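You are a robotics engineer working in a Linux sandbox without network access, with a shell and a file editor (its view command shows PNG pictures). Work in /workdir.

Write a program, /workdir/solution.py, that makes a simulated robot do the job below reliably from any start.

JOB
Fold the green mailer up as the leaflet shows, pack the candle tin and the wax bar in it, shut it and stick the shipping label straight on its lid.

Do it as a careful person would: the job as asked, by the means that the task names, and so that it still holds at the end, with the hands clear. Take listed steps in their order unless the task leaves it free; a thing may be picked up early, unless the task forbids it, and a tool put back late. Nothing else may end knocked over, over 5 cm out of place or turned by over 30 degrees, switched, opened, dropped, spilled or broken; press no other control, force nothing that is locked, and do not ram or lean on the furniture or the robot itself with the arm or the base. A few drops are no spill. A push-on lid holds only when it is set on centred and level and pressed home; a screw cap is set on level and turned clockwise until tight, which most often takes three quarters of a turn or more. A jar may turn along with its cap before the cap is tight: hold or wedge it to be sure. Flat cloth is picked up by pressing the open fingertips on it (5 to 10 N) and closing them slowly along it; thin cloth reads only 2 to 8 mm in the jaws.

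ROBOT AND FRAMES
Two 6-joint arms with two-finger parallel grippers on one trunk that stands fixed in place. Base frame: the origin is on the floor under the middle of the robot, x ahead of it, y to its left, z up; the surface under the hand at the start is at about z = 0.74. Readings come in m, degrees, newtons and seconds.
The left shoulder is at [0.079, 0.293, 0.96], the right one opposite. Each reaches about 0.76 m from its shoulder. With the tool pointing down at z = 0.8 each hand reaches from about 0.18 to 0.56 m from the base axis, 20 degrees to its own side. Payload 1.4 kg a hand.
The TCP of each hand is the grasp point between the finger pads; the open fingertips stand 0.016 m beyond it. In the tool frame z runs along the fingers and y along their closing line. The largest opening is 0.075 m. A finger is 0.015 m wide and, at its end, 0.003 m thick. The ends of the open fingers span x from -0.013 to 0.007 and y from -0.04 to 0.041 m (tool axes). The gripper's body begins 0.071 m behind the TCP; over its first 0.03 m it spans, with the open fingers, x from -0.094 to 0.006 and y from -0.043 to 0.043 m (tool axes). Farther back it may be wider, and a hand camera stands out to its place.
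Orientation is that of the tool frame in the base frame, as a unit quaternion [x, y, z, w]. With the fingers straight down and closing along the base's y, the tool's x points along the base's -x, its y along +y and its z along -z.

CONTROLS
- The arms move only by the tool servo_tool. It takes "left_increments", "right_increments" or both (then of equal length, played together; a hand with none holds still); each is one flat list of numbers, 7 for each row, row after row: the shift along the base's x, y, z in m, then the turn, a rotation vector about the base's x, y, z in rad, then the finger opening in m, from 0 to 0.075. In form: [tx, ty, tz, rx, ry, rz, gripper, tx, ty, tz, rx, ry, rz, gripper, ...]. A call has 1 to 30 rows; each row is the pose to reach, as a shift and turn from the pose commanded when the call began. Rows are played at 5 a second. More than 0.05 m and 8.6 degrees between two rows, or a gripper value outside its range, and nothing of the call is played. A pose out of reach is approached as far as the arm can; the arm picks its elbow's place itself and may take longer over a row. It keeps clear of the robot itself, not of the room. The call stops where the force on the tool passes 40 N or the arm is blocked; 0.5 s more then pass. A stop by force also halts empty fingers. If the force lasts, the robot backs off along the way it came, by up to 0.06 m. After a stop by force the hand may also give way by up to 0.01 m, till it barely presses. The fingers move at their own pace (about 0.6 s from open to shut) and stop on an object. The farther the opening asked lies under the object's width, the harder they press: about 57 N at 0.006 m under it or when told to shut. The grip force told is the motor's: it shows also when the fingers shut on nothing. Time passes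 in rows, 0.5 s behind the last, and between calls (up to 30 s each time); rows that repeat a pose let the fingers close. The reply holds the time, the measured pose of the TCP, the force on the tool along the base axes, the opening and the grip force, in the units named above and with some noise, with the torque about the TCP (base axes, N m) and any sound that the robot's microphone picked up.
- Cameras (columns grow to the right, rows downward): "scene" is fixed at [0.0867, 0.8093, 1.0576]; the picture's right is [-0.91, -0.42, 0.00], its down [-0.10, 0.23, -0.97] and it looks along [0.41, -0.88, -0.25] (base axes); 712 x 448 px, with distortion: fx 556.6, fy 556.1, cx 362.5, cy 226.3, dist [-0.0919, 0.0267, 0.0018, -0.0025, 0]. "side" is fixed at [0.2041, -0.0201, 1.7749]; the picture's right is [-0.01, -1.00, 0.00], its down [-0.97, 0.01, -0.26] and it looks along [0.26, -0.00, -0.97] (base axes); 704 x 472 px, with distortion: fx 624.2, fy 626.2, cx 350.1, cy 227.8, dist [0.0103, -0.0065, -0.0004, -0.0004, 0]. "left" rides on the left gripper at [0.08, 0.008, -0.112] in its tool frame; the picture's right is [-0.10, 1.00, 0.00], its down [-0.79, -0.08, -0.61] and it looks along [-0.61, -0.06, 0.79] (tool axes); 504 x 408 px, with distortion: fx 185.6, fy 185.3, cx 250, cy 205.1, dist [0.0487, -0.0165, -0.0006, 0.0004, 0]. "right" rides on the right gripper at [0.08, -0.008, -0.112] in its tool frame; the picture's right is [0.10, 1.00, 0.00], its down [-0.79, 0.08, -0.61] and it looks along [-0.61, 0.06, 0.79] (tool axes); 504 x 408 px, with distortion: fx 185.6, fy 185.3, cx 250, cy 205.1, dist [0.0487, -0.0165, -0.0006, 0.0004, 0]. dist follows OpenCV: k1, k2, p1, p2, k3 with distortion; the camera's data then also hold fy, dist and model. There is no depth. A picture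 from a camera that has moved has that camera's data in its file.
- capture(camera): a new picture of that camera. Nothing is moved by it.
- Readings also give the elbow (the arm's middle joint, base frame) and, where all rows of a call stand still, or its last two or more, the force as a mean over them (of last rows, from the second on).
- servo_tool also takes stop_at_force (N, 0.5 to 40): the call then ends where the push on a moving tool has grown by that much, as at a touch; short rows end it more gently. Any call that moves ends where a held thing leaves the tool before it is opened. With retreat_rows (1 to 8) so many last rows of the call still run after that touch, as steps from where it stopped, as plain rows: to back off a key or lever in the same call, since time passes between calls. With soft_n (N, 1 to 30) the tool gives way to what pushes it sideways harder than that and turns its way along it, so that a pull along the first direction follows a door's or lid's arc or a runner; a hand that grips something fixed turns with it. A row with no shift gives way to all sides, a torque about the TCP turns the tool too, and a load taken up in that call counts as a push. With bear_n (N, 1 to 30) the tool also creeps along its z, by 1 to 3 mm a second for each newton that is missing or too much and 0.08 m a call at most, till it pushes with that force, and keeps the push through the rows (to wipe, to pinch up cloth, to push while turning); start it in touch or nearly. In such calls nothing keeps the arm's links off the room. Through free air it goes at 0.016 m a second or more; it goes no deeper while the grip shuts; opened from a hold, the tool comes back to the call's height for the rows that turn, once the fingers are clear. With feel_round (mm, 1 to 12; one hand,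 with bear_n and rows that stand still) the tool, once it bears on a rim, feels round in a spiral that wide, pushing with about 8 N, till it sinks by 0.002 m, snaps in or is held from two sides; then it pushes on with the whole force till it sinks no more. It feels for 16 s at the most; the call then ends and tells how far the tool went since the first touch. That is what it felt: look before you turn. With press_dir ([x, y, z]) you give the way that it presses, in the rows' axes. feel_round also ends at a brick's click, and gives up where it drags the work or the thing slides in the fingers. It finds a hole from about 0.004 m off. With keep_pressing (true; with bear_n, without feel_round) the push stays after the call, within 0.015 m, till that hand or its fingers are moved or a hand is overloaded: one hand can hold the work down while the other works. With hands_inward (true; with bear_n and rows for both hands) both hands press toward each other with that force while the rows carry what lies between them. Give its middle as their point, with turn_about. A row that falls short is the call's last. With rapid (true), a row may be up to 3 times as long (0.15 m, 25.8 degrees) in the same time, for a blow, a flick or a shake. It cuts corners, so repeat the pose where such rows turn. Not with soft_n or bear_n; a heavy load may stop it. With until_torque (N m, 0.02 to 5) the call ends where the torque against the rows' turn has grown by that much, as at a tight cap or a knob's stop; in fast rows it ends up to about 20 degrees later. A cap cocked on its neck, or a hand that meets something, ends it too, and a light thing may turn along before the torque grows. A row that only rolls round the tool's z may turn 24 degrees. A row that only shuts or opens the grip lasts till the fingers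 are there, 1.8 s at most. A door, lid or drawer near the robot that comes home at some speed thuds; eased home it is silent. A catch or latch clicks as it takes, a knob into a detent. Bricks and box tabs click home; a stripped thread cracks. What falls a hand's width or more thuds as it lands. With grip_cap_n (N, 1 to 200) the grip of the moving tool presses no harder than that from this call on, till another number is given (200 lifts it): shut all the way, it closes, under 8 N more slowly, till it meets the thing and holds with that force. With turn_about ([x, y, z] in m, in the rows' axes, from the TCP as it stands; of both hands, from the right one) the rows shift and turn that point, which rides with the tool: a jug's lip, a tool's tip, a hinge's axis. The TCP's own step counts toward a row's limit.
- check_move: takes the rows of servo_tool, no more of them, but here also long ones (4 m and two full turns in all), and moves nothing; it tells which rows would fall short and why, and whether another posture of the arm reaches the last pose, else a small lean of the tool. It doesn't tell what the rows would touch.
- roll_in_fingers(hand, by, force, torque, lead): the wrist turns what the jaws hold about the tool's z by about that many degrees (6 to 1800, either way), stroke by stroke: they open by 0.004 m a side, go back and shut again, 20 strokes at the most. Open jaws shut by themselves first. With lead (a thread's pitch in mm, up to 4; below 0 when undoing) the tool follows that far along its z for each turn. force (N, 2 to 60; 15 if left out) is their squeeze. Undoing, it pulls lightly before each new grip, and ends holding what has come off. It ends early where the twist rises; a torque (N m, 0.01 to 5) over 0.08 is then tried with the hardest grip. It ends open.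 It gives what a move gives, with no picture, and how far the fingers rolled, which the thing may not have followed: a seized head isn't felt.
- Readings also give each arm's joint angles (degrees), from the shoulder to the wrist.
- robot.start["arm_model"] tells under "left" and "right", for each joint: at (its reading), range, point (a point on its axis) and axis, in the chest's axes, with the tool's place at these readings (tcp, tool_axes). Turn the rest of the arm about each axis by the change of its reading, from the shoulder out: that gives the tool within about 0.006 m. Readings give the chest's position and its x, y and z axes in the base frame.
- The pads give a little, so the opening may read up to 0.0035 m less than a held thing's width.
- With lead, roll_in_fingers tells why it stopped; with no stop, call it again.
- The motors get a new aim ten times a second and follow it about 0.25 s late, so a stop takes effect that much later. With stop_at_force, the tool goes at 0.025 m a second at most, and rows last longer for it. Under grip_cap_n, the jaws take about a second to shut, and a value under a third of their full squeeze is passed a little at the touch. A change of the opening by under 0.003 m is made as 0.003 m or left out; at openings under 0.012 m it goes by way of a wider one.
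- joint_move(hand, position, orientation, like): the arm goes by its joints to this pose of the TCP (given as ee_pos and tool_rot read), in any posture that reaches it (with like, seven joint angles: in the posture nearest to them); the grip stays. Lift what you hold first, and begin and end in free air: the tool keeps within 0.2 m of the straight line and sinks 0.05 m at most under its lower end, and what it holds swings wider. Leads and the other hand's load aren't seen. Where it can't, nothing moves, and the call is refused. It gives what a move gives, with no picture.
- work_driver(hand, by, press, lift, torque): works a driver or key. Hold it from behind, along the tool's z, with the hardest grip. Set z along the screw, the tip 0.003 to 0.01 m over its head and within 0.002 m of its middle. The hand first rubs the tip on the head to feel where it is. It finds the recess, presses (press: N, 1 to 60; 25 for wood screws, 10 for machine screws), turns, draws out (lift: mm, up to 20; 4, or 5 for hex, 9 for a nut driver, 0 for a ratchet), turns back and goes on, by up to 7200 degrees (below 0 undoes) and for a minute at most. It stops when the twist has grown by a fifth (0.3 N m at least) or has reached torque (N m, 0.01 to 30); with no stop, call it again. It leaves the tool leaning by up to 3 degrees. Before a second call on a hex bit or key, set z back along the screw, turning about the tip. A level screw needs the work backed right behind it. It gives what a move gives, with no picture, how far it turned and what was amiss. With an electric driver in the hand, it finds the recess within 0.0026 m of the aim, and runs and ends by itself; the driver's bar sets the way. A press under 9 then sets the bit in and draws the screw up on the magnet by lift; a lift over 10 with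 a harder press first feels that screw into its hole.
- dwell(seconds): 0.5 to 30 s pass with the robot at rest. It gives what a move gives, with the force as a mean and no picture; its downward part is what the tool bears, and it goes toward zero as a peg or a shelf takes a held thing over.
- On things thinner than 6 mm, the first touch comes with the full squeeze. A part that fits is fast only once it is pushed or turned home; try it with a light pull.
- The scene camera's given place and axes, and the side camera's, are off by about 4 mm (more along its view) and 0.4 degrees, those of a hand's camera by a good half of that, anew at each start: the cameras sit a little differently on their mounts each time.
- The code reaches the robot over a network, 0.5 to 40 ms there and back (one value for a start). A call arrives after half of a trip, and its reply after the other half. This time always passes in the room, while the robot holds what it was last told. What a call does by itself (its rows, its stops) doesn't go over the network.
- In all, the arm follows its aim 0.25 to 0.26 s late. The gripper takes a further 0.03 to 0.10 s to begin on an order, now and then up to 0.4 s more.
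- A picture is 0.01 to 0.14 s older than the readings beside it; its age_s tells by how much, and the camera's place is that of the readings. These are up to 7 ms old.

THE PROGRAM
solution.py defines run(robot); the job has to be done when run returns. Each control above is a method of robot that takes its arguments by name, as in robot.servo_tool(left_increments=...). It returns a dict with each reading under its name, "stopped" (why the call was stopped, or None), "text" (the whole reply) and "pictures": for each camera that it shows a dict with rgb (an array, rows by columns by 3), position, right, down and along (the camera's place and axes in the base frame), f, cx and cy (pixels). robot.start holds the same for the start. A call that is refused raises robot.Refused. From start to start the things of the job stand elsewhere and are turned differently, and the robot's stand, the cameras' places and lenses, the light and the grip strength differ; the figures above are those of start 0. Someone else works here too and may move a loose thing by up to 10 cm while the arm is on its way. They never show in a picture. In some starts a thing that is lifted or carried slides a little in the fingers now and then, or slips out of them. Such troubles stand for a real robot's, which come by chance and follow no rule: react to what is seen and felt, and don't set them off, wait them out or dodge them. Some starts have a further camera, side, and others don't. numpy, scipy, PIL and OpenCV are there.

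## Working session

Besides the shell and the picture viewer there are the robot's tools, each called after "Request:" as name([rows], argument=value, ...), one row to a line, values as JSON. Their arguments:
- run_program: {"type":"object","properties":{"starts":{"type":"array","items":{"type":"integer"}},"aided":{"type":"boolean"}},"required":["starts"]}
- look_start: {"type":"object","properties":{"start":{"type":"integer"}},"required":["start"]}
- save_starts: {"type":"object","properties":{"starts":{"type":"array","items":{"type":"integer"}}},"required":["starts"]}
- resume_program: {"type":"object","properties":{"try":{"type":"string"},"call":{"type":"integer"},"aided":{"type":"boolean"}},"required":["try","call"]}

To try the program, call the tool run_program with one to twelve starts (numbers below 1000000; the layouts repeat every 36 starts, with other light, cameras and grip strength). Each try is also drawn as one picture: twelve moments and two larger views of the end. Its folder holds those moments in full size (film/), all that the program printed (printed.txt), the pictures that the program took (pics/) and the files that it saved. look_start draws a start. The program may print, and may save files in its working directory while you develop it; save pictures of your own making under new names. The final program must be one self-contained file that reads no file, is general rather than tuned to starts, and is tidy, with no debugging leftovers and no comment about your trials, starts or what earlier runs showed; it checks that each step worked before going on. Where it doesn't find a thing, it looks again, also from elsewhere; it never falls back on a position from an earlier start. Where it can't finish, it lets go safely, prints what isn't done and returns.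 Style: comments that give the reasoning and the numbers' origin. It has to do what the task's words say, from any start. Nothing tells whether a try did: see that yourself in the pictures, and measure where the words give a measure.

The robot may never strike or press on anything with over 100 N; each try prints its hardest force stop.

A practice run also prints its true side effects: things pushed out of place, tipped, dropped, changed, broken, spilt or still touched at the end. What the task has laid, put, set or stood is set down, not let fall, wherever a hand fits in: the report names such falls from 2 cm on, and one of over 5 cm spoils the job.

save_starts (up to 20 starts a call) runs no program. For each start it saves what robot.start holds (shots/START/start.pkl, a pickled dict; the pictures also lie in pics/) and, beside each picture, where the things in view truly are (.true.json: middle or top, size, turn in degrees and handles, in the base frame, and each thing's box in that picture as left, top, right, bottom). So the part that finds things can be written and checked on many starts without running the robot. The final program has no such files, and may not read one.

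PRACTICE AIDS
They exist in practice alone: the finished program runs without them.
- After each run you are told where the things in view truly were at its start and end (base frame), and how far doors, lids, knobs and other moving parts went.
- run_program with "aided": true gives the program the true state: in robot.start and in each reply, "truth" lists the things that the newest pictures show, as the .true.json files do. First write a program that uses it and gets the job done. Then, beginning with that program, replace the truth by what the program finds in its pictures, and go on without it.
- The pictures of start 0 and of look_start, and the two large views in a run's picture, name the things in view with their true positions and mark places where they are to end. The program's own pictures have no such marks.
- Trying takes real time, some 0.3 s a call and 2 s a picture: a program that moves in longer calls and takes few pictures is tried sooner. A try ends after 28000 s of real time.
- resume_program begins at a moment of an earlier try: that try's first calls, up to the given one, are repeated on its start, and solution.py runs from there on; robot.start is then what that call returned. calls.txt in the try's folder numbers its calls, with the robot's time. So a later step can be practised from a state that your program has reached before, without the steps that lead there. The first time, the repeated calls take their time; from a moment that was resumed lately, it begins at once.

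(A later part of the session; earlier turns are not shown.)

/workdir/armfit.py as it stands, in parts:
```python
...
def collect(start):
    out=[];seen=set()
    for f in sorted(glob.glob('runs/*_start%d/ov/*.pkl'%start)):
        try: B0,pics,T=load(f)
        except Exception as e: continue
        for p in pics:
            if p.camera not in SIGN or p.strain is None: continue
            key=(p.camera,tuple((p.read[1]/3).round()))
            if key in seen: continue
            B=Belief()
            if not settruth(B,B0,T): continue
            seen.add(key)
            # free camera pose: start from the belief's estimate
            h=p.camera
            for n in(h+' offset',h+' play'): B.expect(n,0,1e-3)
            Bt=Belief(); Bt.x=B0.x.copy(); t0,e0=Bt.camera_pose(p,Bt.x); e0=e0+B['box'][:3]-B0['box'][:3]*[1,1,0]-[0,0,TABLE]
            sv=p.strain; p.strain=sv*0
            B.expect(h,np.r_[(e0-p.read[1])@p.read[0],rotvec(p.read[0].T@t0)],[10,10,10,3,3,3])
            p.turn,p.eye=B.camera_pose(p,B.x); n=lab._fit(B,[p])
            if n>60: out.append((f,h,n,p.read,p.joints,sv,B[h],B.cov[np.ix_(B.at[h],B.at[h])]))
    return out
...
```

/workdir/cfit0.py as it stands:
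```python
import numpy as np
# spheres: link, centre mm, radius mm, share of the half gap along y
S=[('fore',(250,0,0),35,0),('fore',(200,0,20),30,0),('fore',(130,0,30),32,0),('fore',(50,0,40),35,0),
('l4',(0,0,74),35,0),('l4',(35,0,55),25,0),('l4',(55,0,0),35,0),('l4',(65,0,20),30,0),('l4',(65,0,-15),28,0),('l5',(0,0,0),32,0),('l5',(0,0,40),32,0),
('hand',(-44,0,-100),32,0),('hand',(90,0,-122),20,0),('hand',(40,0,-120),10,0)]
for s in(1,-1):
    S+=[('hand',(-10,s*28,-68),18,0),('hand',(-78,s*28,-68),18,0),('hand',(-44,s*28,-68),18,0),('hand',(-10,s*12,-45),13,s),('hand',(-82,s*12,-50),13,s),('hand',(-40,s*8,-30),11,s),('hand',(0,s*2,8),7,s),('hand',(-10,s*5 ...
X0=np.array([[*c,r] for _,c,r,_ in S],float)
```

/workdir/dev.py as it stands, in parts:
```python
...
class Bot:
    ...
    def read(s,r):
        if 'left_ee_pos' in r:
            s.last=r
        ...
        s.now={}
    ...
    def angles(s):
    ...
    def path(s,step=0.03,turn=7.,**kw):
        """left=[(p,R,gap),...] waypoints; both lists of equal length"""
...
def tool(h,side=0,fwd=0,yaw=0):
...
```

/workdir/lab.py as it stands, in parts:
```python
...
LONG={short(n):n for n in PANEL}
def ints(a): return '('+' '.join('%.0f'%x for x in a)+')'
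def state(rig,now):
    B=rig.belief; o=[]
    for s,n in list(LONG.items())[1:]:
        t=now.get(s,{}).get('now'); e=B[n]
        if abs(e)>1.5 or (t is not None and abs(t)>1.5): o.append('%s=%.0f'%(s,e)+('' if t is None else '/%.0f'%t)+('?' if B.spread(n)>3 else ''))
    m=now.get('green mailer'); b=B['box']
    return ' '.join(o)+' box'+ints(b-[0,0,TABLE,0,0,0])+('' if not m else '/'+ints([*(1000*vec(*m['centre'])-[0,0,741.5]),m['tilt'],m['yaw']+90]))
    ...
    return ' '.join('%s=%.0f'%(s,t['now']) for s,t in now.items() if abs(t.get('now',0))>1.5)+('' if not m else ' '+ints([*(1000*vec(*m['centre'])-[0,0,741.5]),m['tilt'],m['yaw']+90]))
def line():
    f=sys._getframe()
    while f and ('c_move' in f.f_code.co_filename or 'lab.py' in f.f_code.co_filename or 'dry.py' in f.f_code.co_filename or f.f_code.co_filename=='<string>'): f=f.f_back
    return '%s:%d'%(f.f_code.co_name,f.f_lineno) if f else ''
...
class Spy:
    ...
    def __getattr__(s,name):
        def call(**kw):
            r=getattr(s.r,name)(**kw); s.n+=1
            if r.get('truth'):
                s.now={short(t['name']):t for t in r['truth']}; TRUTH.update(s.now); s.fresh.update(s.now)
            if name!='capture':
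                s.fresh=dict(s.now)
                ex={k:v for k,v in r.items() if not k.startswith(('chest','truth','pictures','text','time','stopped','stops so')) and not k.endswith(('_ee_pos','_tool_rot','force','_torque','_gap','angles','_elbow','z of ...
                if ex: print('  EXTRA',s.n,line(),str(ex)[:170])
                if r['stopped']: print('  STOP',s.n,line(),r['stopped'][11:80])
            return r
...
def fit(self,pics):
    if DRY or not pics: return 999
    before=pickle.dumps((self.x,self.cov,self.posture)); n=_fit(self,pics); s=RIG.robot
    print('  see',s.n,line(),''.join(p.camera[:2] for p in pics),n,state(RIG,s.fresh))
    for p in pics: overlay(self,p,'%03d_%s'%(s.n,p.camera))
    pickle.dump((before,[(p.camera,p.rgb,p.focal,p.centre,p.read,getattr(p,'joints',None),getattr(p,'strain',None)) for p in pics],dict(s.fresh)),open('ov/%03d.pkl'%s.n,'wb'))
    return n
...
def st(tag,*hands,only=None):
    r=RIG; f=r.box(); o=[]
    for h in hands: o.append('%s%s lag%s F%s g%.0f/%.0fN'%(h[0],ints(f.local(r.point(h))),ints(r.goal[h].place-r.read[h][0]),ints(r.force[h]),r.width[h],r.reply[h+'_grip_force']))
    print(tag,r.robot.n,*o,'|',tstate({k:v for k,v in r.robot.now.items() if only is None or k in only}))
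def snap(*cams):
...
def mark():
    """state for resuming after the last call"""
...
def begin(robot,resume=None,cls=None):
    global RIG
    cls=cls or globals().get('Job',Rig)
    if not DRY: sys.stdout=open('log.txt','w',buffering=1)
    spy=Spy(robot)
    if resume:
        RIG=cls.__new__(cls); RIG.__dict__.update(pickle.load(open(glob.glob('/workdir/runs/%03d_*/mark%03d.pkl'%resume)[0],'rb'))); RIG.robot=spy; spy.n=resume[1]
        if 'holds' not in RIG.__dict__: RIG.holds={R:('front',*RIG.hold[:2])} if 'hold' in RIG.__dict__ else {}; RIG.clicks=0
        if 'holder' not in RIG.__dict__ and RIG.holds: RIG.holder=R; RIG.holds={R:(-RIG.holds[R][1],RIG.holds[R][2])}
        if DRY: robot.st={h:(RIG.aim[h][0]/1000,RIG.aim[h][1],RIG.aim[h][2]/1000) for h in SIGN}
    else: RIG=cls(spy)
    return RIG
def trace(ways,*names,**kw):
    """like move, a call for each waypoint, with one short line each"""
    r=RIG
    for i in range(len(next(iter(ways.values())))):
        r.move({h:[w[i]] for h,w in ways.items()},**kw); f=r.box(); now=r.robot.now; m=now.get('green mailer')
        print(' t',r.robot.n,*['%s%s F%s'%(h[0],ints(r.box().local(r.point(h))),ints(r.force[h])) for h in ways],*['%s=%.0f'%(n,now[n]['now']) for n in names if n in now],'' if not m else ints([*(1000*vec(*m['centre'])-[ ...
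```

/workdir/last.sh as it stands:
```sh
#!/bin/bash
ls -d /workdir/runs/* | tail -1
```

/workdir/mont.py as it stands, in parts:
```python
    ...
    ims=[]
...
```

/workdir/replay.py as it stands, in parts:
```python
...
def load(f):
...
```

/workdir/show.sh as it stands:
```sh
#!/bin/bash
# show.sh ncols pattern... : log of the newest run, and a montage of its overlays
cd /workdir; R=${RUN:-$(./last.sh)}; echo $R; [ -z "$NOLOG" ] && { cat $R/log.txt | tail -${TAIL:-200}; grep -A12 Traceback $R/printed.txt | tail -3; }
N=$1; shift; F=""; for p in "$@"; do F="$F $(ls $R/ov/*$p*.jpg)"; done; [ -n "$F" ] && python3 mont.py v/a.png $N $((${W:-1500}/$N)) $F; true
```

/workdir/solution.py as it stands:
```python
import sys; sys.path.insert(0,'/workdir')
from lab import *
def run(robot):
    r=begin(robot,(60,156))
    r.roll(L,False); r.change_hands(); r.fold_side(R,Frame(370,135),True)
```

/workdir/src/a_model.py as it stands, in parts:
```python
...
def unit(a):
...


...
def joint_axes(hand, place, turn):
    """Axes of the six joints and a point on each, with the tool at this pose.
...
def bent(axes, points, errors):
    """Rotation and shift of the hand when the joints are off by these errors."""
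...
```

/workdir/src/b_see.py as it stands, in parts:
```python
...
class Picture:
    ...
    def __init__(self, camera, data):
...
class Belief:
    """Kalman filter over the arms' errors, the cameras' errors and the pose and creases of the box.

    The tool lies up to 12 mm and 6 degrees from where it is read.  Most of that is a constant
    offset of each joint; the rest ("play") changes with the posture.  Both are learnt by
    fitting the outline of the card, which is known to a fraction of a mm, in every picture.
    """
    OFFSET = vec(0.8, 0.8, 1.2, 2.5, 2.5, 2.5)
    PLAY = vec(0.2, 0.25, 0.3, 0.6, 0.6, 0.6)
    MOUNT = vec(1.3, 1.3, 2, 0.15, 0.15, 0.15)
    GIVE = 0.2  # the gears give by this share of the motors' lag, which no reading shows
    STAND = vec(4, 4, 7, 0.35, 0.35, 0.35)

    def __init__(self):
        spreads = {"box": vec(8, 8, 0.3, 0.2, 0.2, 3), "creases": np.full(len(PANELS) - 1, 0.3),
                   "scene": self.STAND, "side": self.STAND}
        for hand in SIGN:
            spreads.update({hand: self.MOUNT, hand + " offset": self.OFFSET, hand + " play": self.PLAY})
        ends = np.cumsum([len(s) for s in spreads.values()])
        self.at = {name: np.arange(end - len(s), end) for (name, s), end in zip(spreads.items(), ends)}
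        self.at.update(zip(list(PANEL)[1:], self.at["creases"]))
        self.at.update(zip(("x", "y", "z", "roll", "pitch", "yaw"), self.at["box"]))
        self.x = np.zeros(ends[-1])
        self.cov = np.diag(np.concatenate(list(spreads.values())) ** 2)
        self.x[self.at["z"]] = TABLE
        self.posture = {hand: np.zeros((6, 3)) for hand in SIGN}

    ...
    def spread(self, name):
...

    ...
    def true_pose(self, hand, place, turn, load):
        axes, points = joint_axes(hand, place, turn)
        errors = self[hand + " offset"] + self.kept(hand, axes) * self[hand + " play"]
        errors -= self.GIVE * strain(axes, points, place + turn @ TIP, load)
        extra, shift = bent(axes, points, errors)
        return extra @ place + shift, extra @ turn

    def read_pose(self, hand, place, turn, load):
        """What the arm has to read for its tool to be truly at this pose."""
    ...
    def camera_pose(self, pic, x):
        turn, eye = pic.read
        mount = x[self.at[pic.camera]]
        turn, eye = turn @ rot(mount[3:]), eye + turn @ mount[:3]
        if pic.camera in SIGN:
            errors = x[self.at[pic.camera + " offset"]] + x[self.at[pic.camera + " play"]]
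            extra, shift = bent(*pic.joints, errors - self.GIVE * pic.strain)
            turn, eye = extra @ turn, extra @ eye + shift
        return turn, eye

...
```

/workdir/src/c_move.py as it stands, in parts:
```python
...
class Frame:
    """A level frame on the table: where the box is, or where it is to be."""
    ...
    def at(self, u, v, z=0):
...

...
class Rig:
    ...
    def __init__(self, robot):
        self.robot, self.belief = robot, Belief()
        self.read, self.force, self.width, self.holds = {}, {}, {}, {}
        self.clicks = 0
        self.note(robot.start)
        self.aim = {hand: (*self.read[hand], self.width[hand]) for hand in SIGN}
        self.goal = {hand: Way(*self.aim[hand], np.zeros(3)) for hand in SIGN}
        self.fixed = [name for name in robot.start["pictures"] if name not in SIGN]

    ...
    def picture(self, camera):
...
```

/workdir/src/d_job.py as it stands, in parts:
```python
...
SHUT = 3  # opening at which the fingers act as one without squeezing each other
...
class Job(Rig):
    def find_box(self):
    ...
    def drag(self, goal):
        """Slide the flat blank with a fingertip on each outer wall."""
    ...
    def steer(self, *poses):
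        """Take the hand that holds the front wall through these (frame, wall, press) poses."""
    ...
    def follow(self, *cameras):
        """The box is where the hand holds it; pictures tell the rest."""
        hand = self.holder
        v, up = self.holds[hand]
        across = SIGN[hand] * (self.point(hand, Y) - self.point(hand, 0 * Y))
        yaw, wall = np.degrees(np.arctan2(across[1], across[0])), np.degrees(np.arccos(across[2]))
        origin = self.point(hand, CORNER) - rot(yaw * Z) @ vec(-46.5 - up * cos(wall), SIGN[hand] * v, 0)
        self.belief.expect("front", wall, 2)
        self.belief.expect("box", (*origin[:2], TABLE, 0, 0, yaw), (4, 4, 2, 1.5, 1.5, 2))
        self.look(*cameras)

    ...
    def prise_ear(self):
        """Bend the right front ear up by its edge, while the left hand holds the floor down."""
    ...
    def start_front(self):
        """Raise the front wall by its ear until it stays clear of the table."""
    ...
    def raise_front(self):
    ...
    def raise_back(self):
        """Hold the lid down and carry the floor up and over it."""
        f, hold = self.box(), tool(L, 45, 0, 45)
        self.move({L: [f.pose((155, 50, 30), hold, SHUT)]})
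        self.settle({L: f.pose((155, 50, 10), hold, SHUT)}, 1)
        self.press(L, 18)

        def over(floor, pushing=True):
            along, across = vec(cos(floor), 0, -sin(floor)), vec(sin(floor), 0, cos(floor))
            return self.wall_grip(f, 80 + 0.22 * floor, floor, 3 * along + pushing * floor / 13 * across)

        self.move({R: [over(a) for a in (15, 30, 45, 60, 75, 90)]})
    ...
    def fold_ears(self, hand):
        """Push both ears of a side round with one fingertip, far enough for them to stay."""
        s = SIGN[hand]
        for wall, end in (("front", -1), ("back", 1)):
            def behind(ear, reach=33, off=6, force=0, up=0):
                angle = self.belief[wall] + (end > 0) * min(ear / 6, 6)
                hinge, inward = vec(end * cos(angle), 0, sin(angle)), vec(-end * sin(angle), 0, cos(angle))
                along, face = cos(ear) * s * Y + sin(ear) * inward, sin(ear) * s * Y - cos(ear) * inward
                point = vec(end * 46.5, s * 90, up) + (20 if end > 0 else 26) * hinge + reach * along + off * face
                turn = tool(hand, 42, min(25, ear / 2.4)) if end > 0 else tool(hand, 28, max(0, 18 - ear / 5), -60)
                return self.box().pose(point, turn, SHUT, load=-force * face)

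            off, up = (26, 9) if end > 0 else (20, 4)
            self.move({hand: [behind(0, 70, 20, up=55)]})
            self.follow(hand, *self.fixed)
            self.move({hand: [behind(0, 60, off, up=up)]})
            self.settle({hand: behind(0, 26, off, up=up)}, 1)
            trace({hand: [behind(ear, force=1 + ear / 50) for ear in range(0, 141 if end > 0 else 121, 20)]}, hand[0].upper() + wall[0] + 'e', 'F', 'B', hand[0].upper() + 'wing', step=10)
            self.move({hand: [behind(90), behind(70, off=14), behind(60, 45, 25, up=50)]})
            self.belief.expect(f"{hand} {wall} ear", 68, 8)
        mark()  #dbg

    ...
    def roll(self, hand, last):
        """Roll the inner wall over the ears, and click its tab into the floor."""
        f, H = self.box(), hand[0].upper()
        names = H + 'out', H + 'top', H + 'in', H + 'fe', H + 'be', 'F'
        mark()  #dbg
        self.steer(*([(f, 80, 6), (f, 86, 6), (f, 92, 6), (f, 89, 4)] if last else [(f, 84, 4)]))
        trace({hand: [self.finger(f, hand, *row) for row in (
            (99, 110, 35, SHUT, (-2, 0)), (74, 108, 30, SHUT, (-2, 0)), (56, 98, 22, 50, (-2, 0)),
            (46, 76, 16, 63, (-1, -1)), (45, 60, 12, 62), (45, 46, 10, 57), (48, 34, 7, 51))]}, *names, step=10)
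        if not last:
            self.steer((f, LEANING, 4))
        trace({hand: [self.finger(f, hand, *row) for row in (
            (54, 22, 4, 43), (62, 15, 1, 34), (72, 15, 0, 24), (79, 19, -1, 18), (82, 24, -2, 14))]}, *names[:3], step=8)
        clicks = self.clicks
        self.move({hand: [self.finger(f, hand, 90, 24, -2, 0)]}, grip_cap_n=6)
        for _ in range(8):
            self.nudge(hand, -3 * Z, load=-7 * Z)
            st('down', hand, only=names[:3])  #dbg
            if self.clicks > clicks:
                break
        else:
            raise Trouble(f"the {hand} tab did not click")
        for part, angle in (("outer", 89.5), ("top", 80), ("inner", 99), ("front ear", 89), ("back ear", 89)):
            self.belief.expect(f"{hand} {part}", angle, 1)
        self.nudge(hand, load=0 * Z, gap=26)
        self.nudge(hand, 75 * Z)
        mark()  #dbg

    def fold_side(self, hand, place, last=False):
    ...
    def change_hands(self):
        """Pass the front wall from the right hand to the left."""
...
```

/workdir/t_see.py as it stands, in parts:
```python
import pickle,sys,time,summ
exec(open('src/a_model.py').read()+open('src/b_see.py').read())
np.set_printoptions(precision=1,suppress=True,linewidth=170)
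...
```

```bash
cd /workdir && cat > armfit2.py <<'E'
from lab import *
import sys
D=pickle.load(open('/tmp/arm%s.pkl'%sys.argv[1],'rb'))
for h in SIGN:
  E=[d for d in D if d[1]==h]
  for model in sys.argv[2:]:
    A=[];y=[];W=[];T=[]
    for f,_,n,(Rc,e),(ax,pt),sv,m,C in E:
        J=np.vstack([(np.radians(np.cross(ax,e-pt))@Rc).T,(ax@Rc).T])
        z=ax[5]; W_=pt[5]; xt=unit((e-W_)-((e-W_)@z)*z); tip=W_+182.6*z+44*xt
        com=W_+70*z+10*xt
        tau=np.einsum('ij,ij->i',ax,np.cross(com-pt,[0,0,-1]))/1000
        cols=[J*Belief.OFFSET,np.diag(Belief.MOUNT),J@sv[:,None]*0.3]
        tr=lambda v:np.r_[v@Rc,0,0,0]
        if 'grav' in model: cols+=[J*tau*vec(0,5,5,15,15,15)]
        if 'back' in model: cols+=[(J*np.tanh(tau/0.01)*0.5)[:,3:]]
        if 'base' in model: cols+=[np.vstack([Rc.T,np.zeros((3,3))])*5]
        if 'link' in model: cols+=[np.array([tr(unit(pt[i+1]-pt[i])) for i in range(4)]).T*5]
        if 'tilt' in model: cols+=[np.vstack([(np.radians(np.cross([X,Y],e-pt[0]))@Rc).T,(np.array([X,Y])@Rc).T])]
        A.append(np.hstack(cols));y.append(m)
        P=J*(Belief.PLAY*0.6); W.append(np.linalg.inv(np.linalg.cholesky(C+P@P.T+np.diag([.3]*3+[.05]*3)**2)))
        d=(tip-e)@Rc; T.append(Rc@np.c_[np.eye(3),np.radians(np.cross(np.eye(3),d)).T])
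    N=len(A); w=np.ones(N)
    def solve(ii):
        M=np.vstack([w[i]*W[i]@A[i] for i in ii]+[np.eye(A[0].shape[1])]);b=np.r_[np.concatenate([w[i]*W[i]@y[i] for i in ii]),np.zeros(A[0].shape[1])]
        return np.linalg.lstsq(M,b,rcond=None)[0]
    for _ in range(8):
        x=solve(range(N)); c=np.array([np.sum((W[i]@(y[i]-A[i]@x))**2) for i in range(N)]); w=1/np.sqrt(1+(c/20)**2)
    r=np.array([T[i]@(y[i]-A[i]@solve([k for k in range(N) if k!=i])) for i in range(N)]); ok=c<40
    print(h,ok.sum(),model,'tip rms',np.sqrt((r[ok]**2).mean(0)),'chi %.1f'%np.median(c),'off',x[:6]*Belief.OFFSET,'mount',x[6:9]*Belief.MOUNT[:3],'give %.2f'%(x[12]*.3),x[13:])
E
python3 armfit2.py 26 off base link tilt grav+back base+grav+back base+link+tilt+grav+back; ls runs/*/ov/*.pkl | cut -d/ -f2 | cut -d_ -f2 | sort | uniq -c
```

```text
left 22 off tip rms [3.  3.5 1.6] chi 15.8 off [ 0.5  1.9 -3.   6.3  2.   0.1] mount [ 1.6  0.5 11.3] give 0.00 []
left 30 base tip rms [2.3 1.9 1.5] chi 6.1 off [-0.8  0.4  1.4  3.3  2.5 -1. ] mount [1.5 2.2 5.8] give -0.00 [ 4.1 -0.3  0.6]
left 23 link tip rms [1.8 3.2 1.9] chi 11.8 off [0.3 0.1 1.2 4.1 2.1 0.1] mount [ 2.1 -1.6  8. ] give 0.00 [ 4.2 -0.3 -0.1 -1.2]
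left 22 tilt tip rms [2.9 3.2 1.7] chi 15.2 off [ 0.5  2.4 -2.9  6.2  1.7 -0. ] mount [ 1.8  0.6 11.6] give 0.00 [ 0.1 -0.6]
left 22 grav+back tip rms [1.8 3.  1.9] chi 14.7 off [ 0.5  2.6 -2.5  5.3  2.1  0.2] mount [ 1.3  0.1 10.6] give 0.00 [-0.  -0.3 -0.7  1.9 -0.9 -0.2  0.6  0.7 -0.5]
left 30 base+grav+back tip rms [2.4 1.9 1.4] chi 5.7 off [-0.7 -0.3  1.3  3.5  2.2 -0.8] mount [1.4 2.3 6. ] give -0.00 [ 0.   0.3  0.1  0.5 -0.3 -0.3 -0.3  0.8 -0.6  4.1 -0.3  0.3]
left 30 base+link+tilt+grav+back tip rms [1.9 2.  1.5] chi 4.3 off [-0.7 -0.1  1.5  3.3  2.2 -0.9] mount [0.9 1.4 6. ] give 0.00 [ 0.   0.2  0.5  0.3  0.  -0.1 -0.4  0.6 -0.4  4.  -0.2  0.  -0.1  0.8  0.4  0.  -0.  -0.4]
right 31 off tip rms [2.3 2.4 1.1] chi 3.5 off [-1.6  1.2 -0.6  1.4  0.4  1.7] mount [ 3.  -0.4  0.7] give 0.00 []
right 31 base tip rms [1.6 1.1 1. ] chi 2.2 off [-0.1 -0.2  0.4  1.5  0.   3. ] mount [1.1 0.3 0.5] give -0.00 [ 1.7 -0.6 -0.9]
right 31 link tip rms [2.4 2.3 1.3] chi 4.1 off [-1.5  0.8  0.2  1.   0.3  1.9] mount [ 2.  -1.3  1.2] give 0.00 [ 0.2 -0.   0.9 -1. ]
right 30 tilt tip rms [2.1 2.1 1. ] chi 2.9 off [-1.7  0.4 -0.6  1.3  0.5  1.7] mount [ 3.2 -0.3  0.2] give 0.00 [-0.7  0.5]
right 31 grav+back tip rms [1.8 2.5 1.2] chi 2.9 off [-1.6  1.  -1.3  1.2  0.5  1.8] mount [ 2.6 -1.   0.9] give 0.00 [ 0.  -0.   0.7  0.4 -0.4 -0.2  0.1  0.8 -0.7]
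right 31 base+grav+back tip rms [1.3 1.2 1.1] chi 2.0 off [-0.1 -0.4 -0.2  1.3  0.1  3. ] mount [0.7 0.  0.8] give -0.00 [ 0.  -0.1  0.9  0.  -0.2 -0.1  0.2  0.6 -0.4  1.7 -0.5 -0.8]
right 31 base+link+tilt+grav+back tip rms [1.1 0.9 0.9] chi 1.6 off [ 0.1  0.2 -0.4  1.4  0.7  3.4] mount [ 0.2 -0.3  1.1] give -0.00 [-0.   0.   0.2 -0.2 -0.1 -0.   0.2  0.5 -0.1  1.8 -0.5 -1.6 -0.9  0.3  0.3 -0.9 -0.5 -0.5]
     83 start26
```

```bash
cd /workdir && python3 - <<'E'
s=open('armfit2.py').read()
s=s.replace("        A.append(","""        q=angles(ax,pt,xt)
        if 'gain' in model: cols+=[J*np.radians(q-vec(0,20,80,70,0,0))*2]
        if 'cyc' in model: cols+=[J*sin(q),J*cos(q)]
        A.append(""").replace("for h in SIGN:","""def angles(ax,pt,xt):
    r=np.cross(ax[1],Z); el=lambda v:np.degrees(np.arctan2(v@Z,v@r))
    u,f,a=el(pt[2]-pt[1]),el(pt[3]-pt[2]),el(pt[4]-pt[3])
    return vec(np.degrees(np.arctan2(r[1],r[0])),90-u,u-f,f-a,np.degrees(np.arcsin(ax[5]@ax[1])),np.degrees(np.arctan2(xt@np.cross(ax[5],ax[4]),xt@ax[4]))%360-180)
S=pickle.load(open('shots/%s/start.pkl'%sys.argv[1],'rb'))
for h in SIGN:""",1)
s+="""
    if model=='base':
        p,Rt=1000*vec(*S[h+'_ee_pos']),Rotation.from_quat(S[h+'_tool_rot']).as_matrix(); ax,pt=joint_axes(h,p,Rt); t,sh=bent(ax,pt,x[:6]*Belief.OFFSET)
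        print('   at start',p,'tcp err',t@p+sh-p+5*x[13:16])
"""
open('armfit2.py','w').write(s)
E
python3 armfit2.py 26 base gain cyc gain+grav+back base+gain base+cyc+grav+back| cut -c1-230
```

```text
left 30 base tip rms [2.3 1.9 1.5] chi 6.1 off [-0.8  0.4  1.4  3.3  2.5 -1. ] mount [1.5 2.2 5.8] give -0.00 [ 4.1 -0.3  0.6]
   at start [302.8 254.4 976.6] tcp err [ 1.5  4.7 -0.9]
left 26 gain tip rms [2.7 1.7 1.5] chi 7.3 off [-0.5  2.7 -3.1  4.8  2.2 -0. ] mount [0.3 2.5 9.1] give 0.00 [-1.3 -0.5 -0.1 -1.  -0.1 -0. ]
left 26 cyc tip rms [2.7 1.7 1.7] chi 7.5 off [ 0.2  1.4 -3.1  5.1  2.  -0.1] mount [0.1 2.7 8.4] give -0.00 [-2.6 -0.4 -0.3 -0.9 -0.1 -0.1 -0.7  1.7  0.2  1.6  0.2  0. ]
left 26 gain+grav+back tip rms [2.5 1.5 1.8] chi 6.6 off [-0.5  0.7 -2.1  4.9  2.2  0.2] mount [-0.   2.6  8.2] give 0.00 [ 0.   1.4 -1.1  0.8 -0.5 -0.6  0.2  0.1 -1.4 -1.4 -1.4 -0.1 -0.5 -0.2  0. ]
left 30 base+gain tip rms [2.  1.8 1.5] chi 4.0 off [-0.8  0.1  0.9  3.9  2.5 -1. ] mount [-0.2  2.1  5.9] give 0.00 [ 4.1 -0.2  0.2 -0.2  0.5  0.4  0.2 -0.  -0.2]
left 30 base+cyc+grav+back tip rms [2.  1.8 1.5] chi 4.1 off [ 0.  -0.1  0.5  3.4  1.9 -0.3] mount [0.2 2.1 5.8] give -0.00 [ 0.   0.3  0.4  0.4 -0.3 -0.2 -0.4  0.5 -0.6  4.  -0.1  0.2 -0.2  0.4 -0.   0.5 -0.3 -0.1 -0.9 -0.3 -0.9 
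right 31 base tip rms [1.6 1.1 1. ] chi 2.2 off [-0.1 -0.2  0.4  1.5  0.   3. ] mount [1.1 0.3 0.5] give -0.00 [ 1.7 -0.6 -0.9]
   at start [269.4 -57.1 981.3] tcp err [ 2.7 -6.7 -4.1]
right 31 gain tip rms [2.9 1.8 0.9] chi 4.1 off [-0.8  1.1 -0.7  1.3  0.4  1.9] mount [2.  0.5 1.4] give 0.00 [-0.5  0.   0.3  0.  -0.1  0.2]
right 31 cyc tip rms [2.8 1.8 1. ] chi 4.0 off [-0.3  0.5  0.   1.7  0.8  1.4] mount [2.1 0.3 1.1] give -0.00 [-1.4  0.4 -0.7 -0.4 -0.2  0.4 -0.4  0.5 -0.6 -0.3 -0.4  0.6]
right 31 gain+grav+back tip rms [2.  1.6 1. ] chi 3.2 off [-0.6  0.8 -2.1  1.2  0.4  2. ] mount [1.5 0.2 1.3] give 0.00 [ 0.   0.   1.3  0.2  0.6 -0.2  0.5  1.4 -0.7 -0.6  0.1  0.5  0.3  1.   0.2]
right 31 base+gain tip rms [1.8 0.9 1. ] chi 2.0 off [ 0.1 -0.1 -0.   1.5  0.1  3.1] mount [0.9 0.3 0.4] give 0.00 [ 1.5 -0.7 -0.9 -0.1  0.1  0.2 -0.  -0.   0.1]
right 31 base+cyc+grav+back tip rms [1.4 1.  1. ] chi 1.9 off [-0.1 -0.1 -0.6  1.1  0.3  2.8] mount [ 0.5 -0.2  0.8] give 0.00 [ 0.  -0.   1.3 -0.2  0.2  0.   0.3  0.7  0.   1.4 -0.6 -0.7 -0.2  0.3 -0.7  0.3  0.7  0.2  0.1 -0.  -0
```

```bash
cd /workdir && python3 - <<'E'
s=open('src/b_see.py').read()
s=s.replace('''    The tool lies up to 12 mm and 6 degrees from where it is read.  Most of that is a constant
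    offset of each joint; the rest ("play") changes with the posture.  Both are learnt by
    fitting the outline of the card, which is known to a fraction of a mm, in every picture.
''','''    The tool lies up to 12 mm and 6 degrees from where it is read.  Most of that is a constant
    offset of each joint and a shift of the whole arm, which nearly cancel at the fingertips in the
    rest posture; the rest ("play") changes with the posture.  All are learnt by fitting the
    outline of the card, which is known to a fraction of a mm, in every picture.
''')
s=s.replace("PLAY = vec(0.2, 0.25, 0.3, 0.6, 0.6, 0.6)\n    MOUNT = vec(1.3, 1.3, 2, 0.15, 0.15, 0.15)","PLAY = vec(0.15, 0.2, 0.25, 0.5, 0.5, 0.5)\n    MOUNT = vec(1.5, 1.5, 3, 0.2, 0.2, 0.2)")
s=s.replace("def __init__(self):\n        spreads","def __init__(self, rest):\n        spreads")
s=s.replace('''            spreads.update({hand: self.MOUNT, hand + " offset": self.OFFSET, hand + " play": self.PLAY})
''','''            spreads.update({hand: self.MOUNT, hand + " offset": self.OFFSET, hand + " play": self.PLAY,
                            hand + " shift": vec(5, 5, 5)})
''')
s=s.replace('''        self.x[self.at["z"]] = TABLE
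''','''        for hand, (place, turn) in rest.items():
            axes, points = joint_axes(hand, place, turn)
            tie = np.eye(len(self.x))
            tie[np.ix_(self.at[hand + " shift"], self.at[hand + " offset"])] = (
                np.radians(np.cross(axes, points - place)).T)
            self.cov = tie @ self.cov @ tie.T
        self.x[self.at["z"]] = TABLE
''')
s=s.replace("        return extra @ place + shift, extra @ turn\n\n    def read_pose",'        return extra @ place + shift + self[hand + " shift"], extra @ turn\n\n    def read_pose')
s=s.replace("turn, eye = extra @ turn, extra @ eye + shift\n",'turn, eye = extra @ turn, extra @ eye + shift + x[self.at[pic.camera + " shift"]]\n')
open('src/b_see.py','w').write(s)
s=open('src/c_move.py').read()
s=s.replace("self.robot, self.belief = robot, Belief()","self.robot = robot").replace("        self.aim = {hand: (*self.read[hand], self.width[hand]) for hand in SIGN}\n        self.goal","        self.belief = Belief(self.read)\n        self.aim = {hand: (*self.read[hand], self.width[hand]) for hand in SIGN}\n        self.goal")
open('src/c_move.py','w').write(s)
s=open('src/d_job.py').read()
s=s.replace("def behind(ear, reach=33, off=6","def behind(ear, reach=27, off=6").replace("range(0, 141 if end > 0 else 121, 20)","range(0, 141, 20)")
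s=s.replace('''            (99, 110, 35, SHUT, (-2, 0)), (74, 108, 30, SHUT, (-2, 0)), (56, 98, 22, 50, (-2, 0)),
            (46, 76, 16, 63, (-1, -1)), (45, 60, 12, 62), (45, 46, 10, 57), (48, 34, 7, 51))]}''','''            (99, 106, 35, SHUT, (-1.5, 0)), (79, 105, 30, SHUT, (-1.5, 0)), (63, 97, 22, 46, (-1, -1)),
            (51, 82, 16, 62, (0, -1)), (48, 65, 12, 58), (48, 51, 10, 53), (50, 38, 7, 48))]}''')
s=s.replace("(54, 22, 4, 43), (62, 15, 1, 34), (72, 15, 0, 24), (79, 19, -1, 18), (82, 24, -2, 14)","(54, 26, 4, 42), (62, 18, 1, 33), (72, 17, 0, 23), (79, 20, -1, 18), (82, 24, -2, 14)")
s=s.replace("(4, 4, 2, 1.5, 1.5, 2))","(4, 4, 1, 0.8, 0.8, 2))")
open('src/d_job.py','w').write(s)
E
sed -i 's/B=Belief()/B=Belief({})/g;s/Bt=Belief()/Bt=Belief({})/' replay.py armfit.py
grep -n "drag\|find_box" runs/038*/solution.py runs/043*/solution.py runs/04[67]*/solution.py 2>/dev/null; ls runs/038*; cat runs/038*/log.txt | cut -c1-200
```

```text
runs/038_start26/solution.py:5:    r=begin(robot); r.find_box(); r.drag(Frame(345,20)); mark(); r.raise_front(); r.raise_back()
calls.txt
film.png
log.txt
mark029.pkl
mark055.pkl
mark068.pkl
mark083.pkl
ov
printed.txt
solution.py
  see 2 find_box:14 scsi 542  box(333 18 -0 0 0 2)/(326 17 -0 0 2)
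  see 3 find_box:15 le 263  box(322 20 -0 0 0 2)/(326 17 -0 0 2)
  see 4 find_box:16 ri 323  box(323 19 -0 0 0 2)/(326 17 -0 0 2)
  see 7 drag:24 leri 522  box(317 23 0 0 0 2)/(326 17 -0 0 2)
drag 23 l(40 122 -0) lag(-9 -1 -0) F(-6 2 6) g4 r(26 -131 2) lag(-5 3 0) F(-6 -2 10) g2 |  (355 14 -0 0 1)
  see 29 drag:43 leriscsi 989  box(345 20 0 0 0 1)/(355 14 0 0 1)
MARK 29
  see 32 raise_front:59 leri 341  box(346 18 0 0 0 1)/(355 14 0 0 1)
  see 41 raise_front:62 ri 144  box(346 17 0 0 0 1)/(355 13 -0 0 1)
edge 52 r(-42 -31 48) lag(-18 4 -1) F(-1 0 -4) g70 l(7 33 2) lag(6 -5 8) F(2 3 28) g3 |  (357 13 -0 0 2)
  see 55 raise_front:78 risc 431  box(347 18 0 0 0 2)/(357 13 -0 0 2)
MARK 55
  STOP 57 raise_front:81 stopped in row 1 (right hand): the force on the tool passed its limit at 48 N (the readings are from after the
s45 58 r(-51 -30 39) lag(0 1 6) F(-0 1 -2) g70 |  (357 13 -0 0 2)
s80 59 r(-49 -30 37) lag(-2 1 3) F(-3 -2 0) g12 |  (357 13 -0 0 2)
grip 60 r(-51 -32 36) lag(-1 2 4) F(-2 -3 2) g0 |  (357 13 -0 0 2)
over 63 r(-20 -30 28) lag(-7 0 7) F(-4 -3 1) g0 |  (357 12 0 0 2)
back 64 r(-67 -34 29) lag(7 5 8) F(2 2 -2) g0 |  (357 12 0 0 2)
  see 68 raise_front:97 leriscsi 747 F=53/0 box(346 17 0 0 0 2)/(357 12 0 0 2)
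MARK 68
up 69 r(-59 -28 107) lag(-0 -1 6) F(0 0 -2) g0 l(107 134 109) lag(-11 25 -21) F(-4 -1 2) g4 |  (357 12 0 0 2)
  snap 71  (357 12 0 0 2)
under 72 r(-61 -30 107) lag(1 0 6) F(1 1 -2) g0 l(104 73 46) lag(-8 25 -25) F(1 1 1) g4 |  (357 12 0 0 2)
  snap 73  (357 12 0 0 2)
b30 74 r(-33 -31 34) lag(-5 1 4) F(-2 -2 1) g0 l(106 57 47) lag(-10 26 -23) F(2 2 -2) g4 |  (357 12 0 0 2)
  snap 75  (357 12 0 0 2)
b60 76 r(-2 -29 36) lag(2 -1 3) F(-4 -2 1) g0 l(136 29 69) lag(-14 28 -28) F(-3 -0 1) g4 |  (357 12 0 0 2)
  snap 77  (357 12 0 0 2)
b115 78 r(-29 -33 27) lag(4 3 8) F(1 2 -2) g0 l(78 23 60) lag(-10 24 -22) F(4 -1 -2) g4 |  (357 12 0 0 2)
  snap 80  (357 12 0 0 2)
rest 81 r(-28 -32 28) lag(3 3 7) F(1 2 -2) g0 l(143 43 60) lag(-16 25 -25) F(-5 1 1) g4 |  (357 12 0 0 2)
  snap 83  (357 12 0 0 2)
MARK 83
```

```bash
cd /workdir && python3 - <<'E'
s=open('lab.py').read()
a=s.index('def state(');b=s.index('def line(')
s=s[:a]+'''LAST={}
def boxof(m): return vec(*(1000*vec(*m['centre'])-[0,0,741.5]),m['tilt'],(m['yaw']+270)%360-180)
def state(rig,now):
    B=rig.belief; o=[]
    for s,n in list(LONG.items())[1:]:
        t=now.get(s,{}).get('now'); e=B[n]
        if t is not None and abs(t-e)>4: o.append('%s=%.0f/%.0f'%(s,e,t)+('?' if B.spread(n)>3 else ''))
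    m=now.get('green mailer'); b=B['box']
    return ' '.join(o)+(' box'+ints(b-[0,0,TABLE,0,0,0]) if not m else ' err'+ints([*(b[:3]-[0,0,TABLE]-boxof(m)[:3]),b[3],b[4],b[5]-boxof(m)[4]]))
def tstate(now,force=()):
    o=[]
    for s,t in now.items():
        if 'now' in t and abs(t['now']-LAST.get(s,0))>(1.5 if s not in force else -1): o.append('%s=%.0f'%(s,t['now'])); LAST[s]=t['now']
    m=now.get('green mailer')
    if m and np.abs(boxof(m)-LAST.get('box',0)).max()>2.1: LAST['box']=boxof(m); o.append(ints(boxof(m)))
    return ' '.join(o)
'''+s[b:]
s=s.replace("""*['%s=%.0f'%(n,now[n]['now']) for n in names if n in now],'' if not m else ints([*(1000*vec(*m['centre'])-[0,0,741.5]),m['tilt'],m['yaw']+90]))""","tstate(now))")
s=s.replace("tstate({k:v for k,v in r.robot.now.items() if only is None or k in only})","tstate(r.robot.now)")
s=s.replace("''.join(p.camera[:2] for p in pics),n,state(RIG,s.fresh))","n,state(RIG,s.fresh),tstate(s.fresh))")
s=s.replace("        if 'holds' not in RIG.__dict__: RIG.holds={R:('front',*RIG.hold[:2])} if 'hold' in RIG.__dict__ else {}; RIG.clicks=0\n","")
s=re.sub(r"        if 'holder' not in RIG.*\n","",s) if (re:=__import__('re')) else s
s=s.replace("print('  STOP',s.n,line(),r['stopped'][11:80])","print('  STOP',s.n,line(),r['stopped'][17:75].replace('the ',''))")
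open('lab.py','w').write(s)
E
cat > solution.py <<'E'
import sys; sys.path.insert(0,'/workdir')
from lab import *
def run(robot):
    r=begin(robot)
    r.find_box(); r.drag(Frame(352,15)); mark(); r.prise_ear(); r.start_front(); r.raise_front(); r.raise_back()
    r.fold_side(L,Frame(390,15)); r.change_hands(); r.fold_side(R,Frame(380,135),True)
E
python3 dry.py 26
```

```text
DRY start_front:115 {'br': (3, 5, '')}
DRY start_front:116 {'br': (3, 5, '')}
DRY start_front:118 {'br': (3, 0, '')}
DRY start_front:119 {'br': (3, 0, '')}
DRY raise_back:175 {'tl': (-6, 1, '')}
DRY raise_back:181 {'tl': (-6, 6, '')}
DRY raise_back:184 {'tl': (-6, 1, '')}
DRY raise_back:187 {'tl': (-6, 4, '')}
calls 181
```

Request:
run_program(starts=[26], aided=true)

```text
start 26: the program crashed; ended at 65 s after 73 calls; force stops 0; side effects: sp mailer is still touched; picture: runs/064_start26/film.png
truly, at the start (base frame, m): green mailer middle [0.326, 0.017, 0.741], turned -88.0 degrees; candle tin middle [0.334, 0.46, 0.75], turned 85.0 degrees; green mailer inside top [0.33, 0.017, 0.743], turned -88.0 degrees; wax bar middle [0.411, 0.292, 0.749], turned -117.0 degrees; shipping label middle [0.444, -0.267, 0.815], turned -67.0 degrees; green mailer left inner wall middle [0.319, 0.211, 0.741], turned to -0.0 degrees (shut 90.0, open 0.0); green mailer right front ear middle [0.254, -0.096, 0.741], turned to -0.0 degrees (shut 90.0, open 0.0); green mailer left wall top middle [0.32, 0.177, 0.741], turned to -0.0 degrees (shut 90.0, open 0.0); green mailer right outer wall middle [0.331, -0.108, 0.741], turned to -0.0 degrees (shut 90.0, open 0.0); green mailer front wall middle [0.249, 0.014, 0.741], turned to 0.0 degrees (shut 90.0, open 0.0); green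 mailer right wall top middle [0.332, -0.143, 0.741], turned to -0.0 degrees (shut 90.0, open 0.0); green mailer left outer wall middle [0.322, 0.142, 0.741], turned to -0.0 degrees (shut 90.0, open 0.0); green mailer right inner wall middle [0.334, -0.177, 0.741], turned to -0.0 degrees (shut 90.0, open 0.0); green mailer right back ear middle [0.407, -0.09, 0.741], turned to 0.0 degrees (shut 90.0, open 0.0); green mailer left front ear middle [0.246, 0.124, 0.741], turned to -0.0 degrees (shut 90.0, open 0.0); green mailer left back ear middle [0.399, 0.13, 0.741], turned to 0.0 degrees (shut 90.0, open 0.0)
truly, at the end (base frame, m): green mailer middle [0.35, 0.01, 0.741], turned -90.0 degrees; candle tin middle [0.334, 0.46, 0.75], turned 85.0 degrees; green mailer inside top [0.354, 0.01, 0.743], turned -90.0 degrees; wax bar middle [0.411, 0.292, 0.749], turned -117.0 degrees; shipping label middle [0.444, -0.267, 0.815], turned -67.0 degrees; green mailer right front ear middle [0.274, -0.1, 0.747], turned to 15.5 degrees (shut 90.0, open 0.0); green mailer back wall middle [0.429, 0.01, 0.742], turned to 0.0 degrees (shut 90.0, open 0.0); green mailer front wall middle [0.273, 0.01, 0.741], turned to 0.0 degrees (shut 90.0, open 0.0); green mailer left outer wall middle [0.35, 0.135, 0.742], turned to 0.0 degrees (shut 90.0, open 0.0); green mailer left back ear middle [0.426, 0.12, 0.742], turned to 0.0 degrees (shut 90.0, open 0.0); green mailer left front ear middle [0.273, 0.12, 0.742], turned to 0.0 degrees (shut 90.0, open 0.0); green mailer right outer wall middle [0.351, -0.115, 0.742], turned to 0.0 degrees (shut 90.0, open 0.0); green mailer left wall top middle [0.35, 0.17, 0.742], turned to 0.2 degrees (shut 90.0, open 0.0); green mailer right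 wall top middle [0.351, -0.15, 0.742], turned to 0.2 degrees (shut 90.0, open 0.0); green mailer lid middle [0.505, 0.011, 0.742], turned to -0.0 degrees (shut 90.0, open 0.0); green mailer left inner wall middle [0.35, 0.204, 0.742], turned to -0.0 degrees (shut 90.0, open 0.0)
truly, parts that move: green mailer left inner wall turns from 90 (shut) to 0 (open) degrees: -0 at the start, -0 to -0 on the way, -0 at the end; green mailer right front ear turns from 90 (shut) to 0 (open) degrees: -0 at the start, -0 to 37.3 on the way, 15.5 at the end; green mailer left wall top turns from 90 (shut) to 0 (open) degrees: -0 at the start, -0 to 0.2 on the way, 0.2 at the end; green mailer right outer wall turns from 90 (shut) to 0 (open) degrees: -0 at the start, -0 to -0 on the way, 0 at the end; green mailer front wall turns from 90 (shut) to 0 (open) degrees: 0 at the start, 0 to 0.3 on the way, 0 at the end; green mailer right wall top turns from 90 (shut) to 0 (open) degrees: -0 at the start, -0 to 0.2 on the way, 0.2 at the end; green mailer left outer wall turns from 90 (shut) to 0 (open) degrees: -0 at the start, -0 to -0 on the way, 0 at the end; green mailer right inner wall turns from 90 (shut) to 0 (open) degrees: -0 at the start, -0 to -0 on the way, -0 at the end
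Traceback (most recent call last):
  File "solution.py", line 5, in run
    r.find_box(); r.drag(Frame(352,15)); mark(); r.prise_ear(); r.start_front(); r.raise_front(); r.raise_back()
                                                                                 ~~~~~~~~~~~~~^^
  File "/workdir/src/d_job.py", line 164, in raise_front
    self.take_front(80)
    ~~~~~~~~~~~~~~~^^^^
  File "/workdir/src/d_job.py", line 147, in take_front
    raise Trouble("the front wall stayed down")
lab.Trouble: the front wall stayed down
```

```bash
cd /workdir && ./show.sh 3
```

```text
/workdir/runs/064_start26
  see 2 find_box:16 542  err(7 1 0 0 0 0) (326 17 -0 0 2)
  see 3 find_box:17 262  err(4 -1 0 0 0 0) 
  see 4 find_box:18 323  err(3 0 1 0 0 0) 
  see 7 drag:26 518  err(2 0 1 0 0 0) 
drag 23 l(38 122 1) lag(-11 -1 -1) F(-5 0 5) g4/0N r(19 -131 2) lag(-4 3 -0) F(-7 -2 8) g2/0N | (352 15 0 0 0)
  see 29 drag:45 983  err(2 1 -0 0 0 0) 
MARK 29
  see 32 prise_ear:80 417  err(2 1 -0 0 0 0) 
  see 39 prise_ear:83 214  err(1 1 1 0 0 0) 
pull 52 r(-71 -120 1) lag(0 1 0) F(0 -2 8) g30/0N l(-1 17 3) lag(4 -11 4) F(4 16 32) g4/0N | (351 10 -0 0 0)
pre 53 r(-73 -126 1) lag(-2 -4 -2) F(-3 -14 1) g31/6N l(-1 17 3) lag(4 -11 4) F(3 17 32) g4/0N | 
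e50 54 r(-72 -114 27) lag(-1 4 5) F(1 -8 1) g30/4N l(-1 17 3) lag(4 -11 4) F(3 15 30) g4/0N | Rfe=37
  see 58 prise_ear:103 213  err(2 -0 1 0 0 0) Rfe=16
MARK 58
  EXTRA 59 start_front:115 {'right hand out of reach, approached as far as the arm can': "row 5 (row 5: the arm would meet the robot's body; short by 0.006 m and 6.0 degrees)"}
  EXTRA 60 start_front:115 {'right hand out of reach, approached as far as the arm can': "row 1 (row 1: the arm would meet the robot's body; short by 0.004 m and 3.0 degrees)"}
  EXTRA 61 start_front:115 {'right hand out of reach, approached as far as the arm can': "row 1 (row 1: the arm would meet the robot's body; short by 0.004 m and 3.0 degrees)"}
under 62 r(-76 -94 26) lag(-3 -4 -11) F(-1 0 -3) g24/0N l(-1 23 4) lag(6 -5 6) F(4 5 28) g3/0N | 
grip 64 r(-75 -100 24) lag(-4 -4 -12) F(-2 -1 2) g0/42N l(-1 23 4) lag(6 -5 6) F(3 5 28) g3/0N | 
  snap 65 
w55 66 r(-39 -97 47) lag(-20 -9 -16) F(-3 0 2) g0/42N l(-1 23 4) lag(6 -5 6) F(4 6 28) g3/0N | 
  snap 67 
off 70 r(-66 -124 59) lag(-6 -6 -15) F(1 -0 -2) g20/0N l(-1 23 4) lag(6 -5 6) F(6 7 29) g3/0N | 
  see 73 take_front:143 487  err(2 0 1 0 0 0) 
MARK 73
    ~~~~~~~~~~~~~~~^^^^
  File "/workdir/src/d_job.py", line 147, in take_front
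    raise Trouble("the front wall stayed down")
```

```bash
cd /workdir && python3 - <<'E'
s=open('src/d_job.py').read()
s=s.replace('''        f, hold = self.box(), tool(L, 45, 0, 45)
''','''        self.steer((Frame(352, self.belief["y"]), 80, 3))
        self.follow(L, *self.fixed)
        f, hold = self.box(), tool(L, 45, 0, 45)
''')
open('src/d_job.py','w').write(s)
E
sed -i 's/Frame(352,15)/Frame(378,15)/' solution.py; python3 dry.py 26
```

```text
DRY raise_back:177 {'tl': (-6, 1, '')}
DRY raise_back:183 {'tl': (-6, 6, '')}
DRY raise_back:186 {'tl': (-6, 1, '')}
DRY raise_back:189 {'tl': (-6, 4, '')}
calls 182
```

Request:
run_program(starts=[26], aided=true)

```text
start 26: the program crashed; ended at 162 s after 181 calls; force stops 0; side effects: sp mailer front is still touched; sp mailer left side is still touched; sp mailer left back ear is still touched; picture: runs/065_start26/film.png
truly, at the start (base frame, m): green mailer middle [0.326, 0.017, 0.741], turned -88.0 degrees; candle tin middle [0.334, 0.46, 0.75], turned 85.0 degrees; green mailer inside top [0.33, 0.017, 0.743], turned -88.0 degrees; wax bar middle [0.411, 0.292, 0.749], turned -117.0 degrees; shipping label middle [0.444, -0.267, 0.815], turned -67.0 degrees; green mailer left inner wall middle [0.319, 0.211, 0.741], turned to -0.0 degrees (shut 90.0, open 0.0); green mailer right front ear middle [0.254, -0.096, 0.741], turned to -0.0 degrees (shut 90.0, open 0.0); green mailer left wall top middle [0.32, 0.177, 0.741], turned to -0.0 degrees (shut 90.0, open 0.0); green mailer right outer wall middle [0.331, -0.108, 0.741], turned to -0.0 degrees (shut 90.0, open 0.0); green mailer front wall middle [0.249, 0.014, 0.741], turned to 0.0 degrees (shut 90.0, open 0.0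); green mailer right wall top middle [0.332, -0.143, 0.741], turned to -0.0 degrees (shut 90.0, open 0.0); green mailer left outer wall middle [0.322, 0.142, 0.741], turned to -0.0 degrees (shut 90.0, open 0.0); green mailer right inner wall middle [0.334, -0.177, 0.741], turned to -0.0 degrees (shut 90.0, open 0.0); green mailer right back ear middle [0.407, -0.09, 0.741], turned to 0.0 degrees (shut 90.0, open 0.0); green mailer left front ear middle [0.246, 0.124, 0.741], turned to -0.0 degrees (shut 90.0, open 0.0); green mailer left back ear middle [0.399, 0.13, 0.741], turned to 0.0 degrees (shut 90.0, open 0.0)
truly, at the end (base frame, m): green mailer middle [0.391, -0.001, 0.741], turned -95.0 degrees; candle tin middle [0.334, 0.46, 0.75], turned 85.0 degrees; green mailer inside top [0.395, -0.001, 0.743], turned -95.0 degrees; wax bar middle [0.411, 0.292, 0.749], turned -117.0 degrees; shipping label middle [0.444, -0.267, 0.815], turned -67.0 degrees; green mailer left outer wall middle [0.401, 0.124, 0.741], turned to -0.0 degrees (shut 90.0, open 0.0); green mailer left front ear middle [0.35, 0.111, 0.773], turned to 26.9 degrees (shut 90.0, open 0.0); green mailer front wall middle [0.332, 0.004, 0.77], turned to 67.3 degrees (shut 90.0, open 0.0); green mailer left wall top middle [0.404, 0.157, 0.745], turned to 57.4 degrees (shut 90.0, open 0.0); green mailer right front ear middle [0.33, -0.105, 0.772], turned to 20.1 degrees (shut 90.0, open 0.0); green mailer left back ear middle [0.455, 0.093, 0.775], turned to 65.3 degrees (shut 90.0, open 0.0); green mailer left inner wall middle [0.405, 0.174, 0.774], turned to 2.1 degrees (shut 90.0, open 0.0); green mailer right outer wall middle [0.381, -0.125, 0.742], turned to 0.8 degrees (shut 90.0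, open 0.0); green mailer back wall middle [0.461, -0.006, 0.763], turned to 41.6 degrees (shut 90.0, open 0.0); green mailer right wall top middle [0.378, -0.16, 0.743], turned to 0.8 degrees (shut 90.0, open 0.0); green mailer left lid wing middle [0.524, 0.094, 0.814], turned to 1.2 degrees (shut 90.0, open 0.0)
truly, parts that move: green mailer left inner wall turns from 90 (shut) to 0 (open) degrees: -0 at the start, -0 to 16 on the way, 2.1 at the end; green mailer right front ear turns from 90 (shut) to 0 (open) degrees: -0 at the start, -0 to 45.5 on the way, 20.1 at the end; green mailer left wall top turns from 90 (shut) to 0 (open) degrees: -0 at the start, -0 to 106.8 on the way, 57.4 at the end; green mailer right outer wall turns from 90 (shut) to 0 (open) degrees: -0 at the start, -8.4 to 3.4 on the way, 0.8 at the end; green mailer front wall turns from 90 (shut) to 0 (open) degrees: 0 at the start, -25.2 to 112.2 on the way, 67.3 at the end; green mailer right wall top turns from 90 (shut) to 0 (open) degrees: -0 at the start, -1.3 to 5.3 on the way, 0.8 at the end; green mailer left outer wall turns from 90 (shut) to 0 (open) degrees: -0 at the start, -0.2 to 15.1 on the way, -0 at the end; green mailer right inner wall turns from 90 (shut) to 0 (open) degrees: -0 at the start, -0.8 to -0 on the way, -0.8 at the end
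Traceback (most recent call last):
  File "solution.py", line 6, in run
    r.fold_side(L,Frame(390,15)); r.change_hands(); r.fold_side(R,Frame(380,135),True)
    ~~~~~~~~~~~^^^^^^^^^^^^^^^^^
  File "/workdir/src/d_job.py", line 280, in fold_side
    self.roll(hand, last)
    ~~~~~~~~~^^^^^^^^^^^^
  File "/workdir/src/d_job.py", line 267, in roll
    raise Trouble(f"the {hand} tab did not click")
lab.Trouble: the left tab did not click
```

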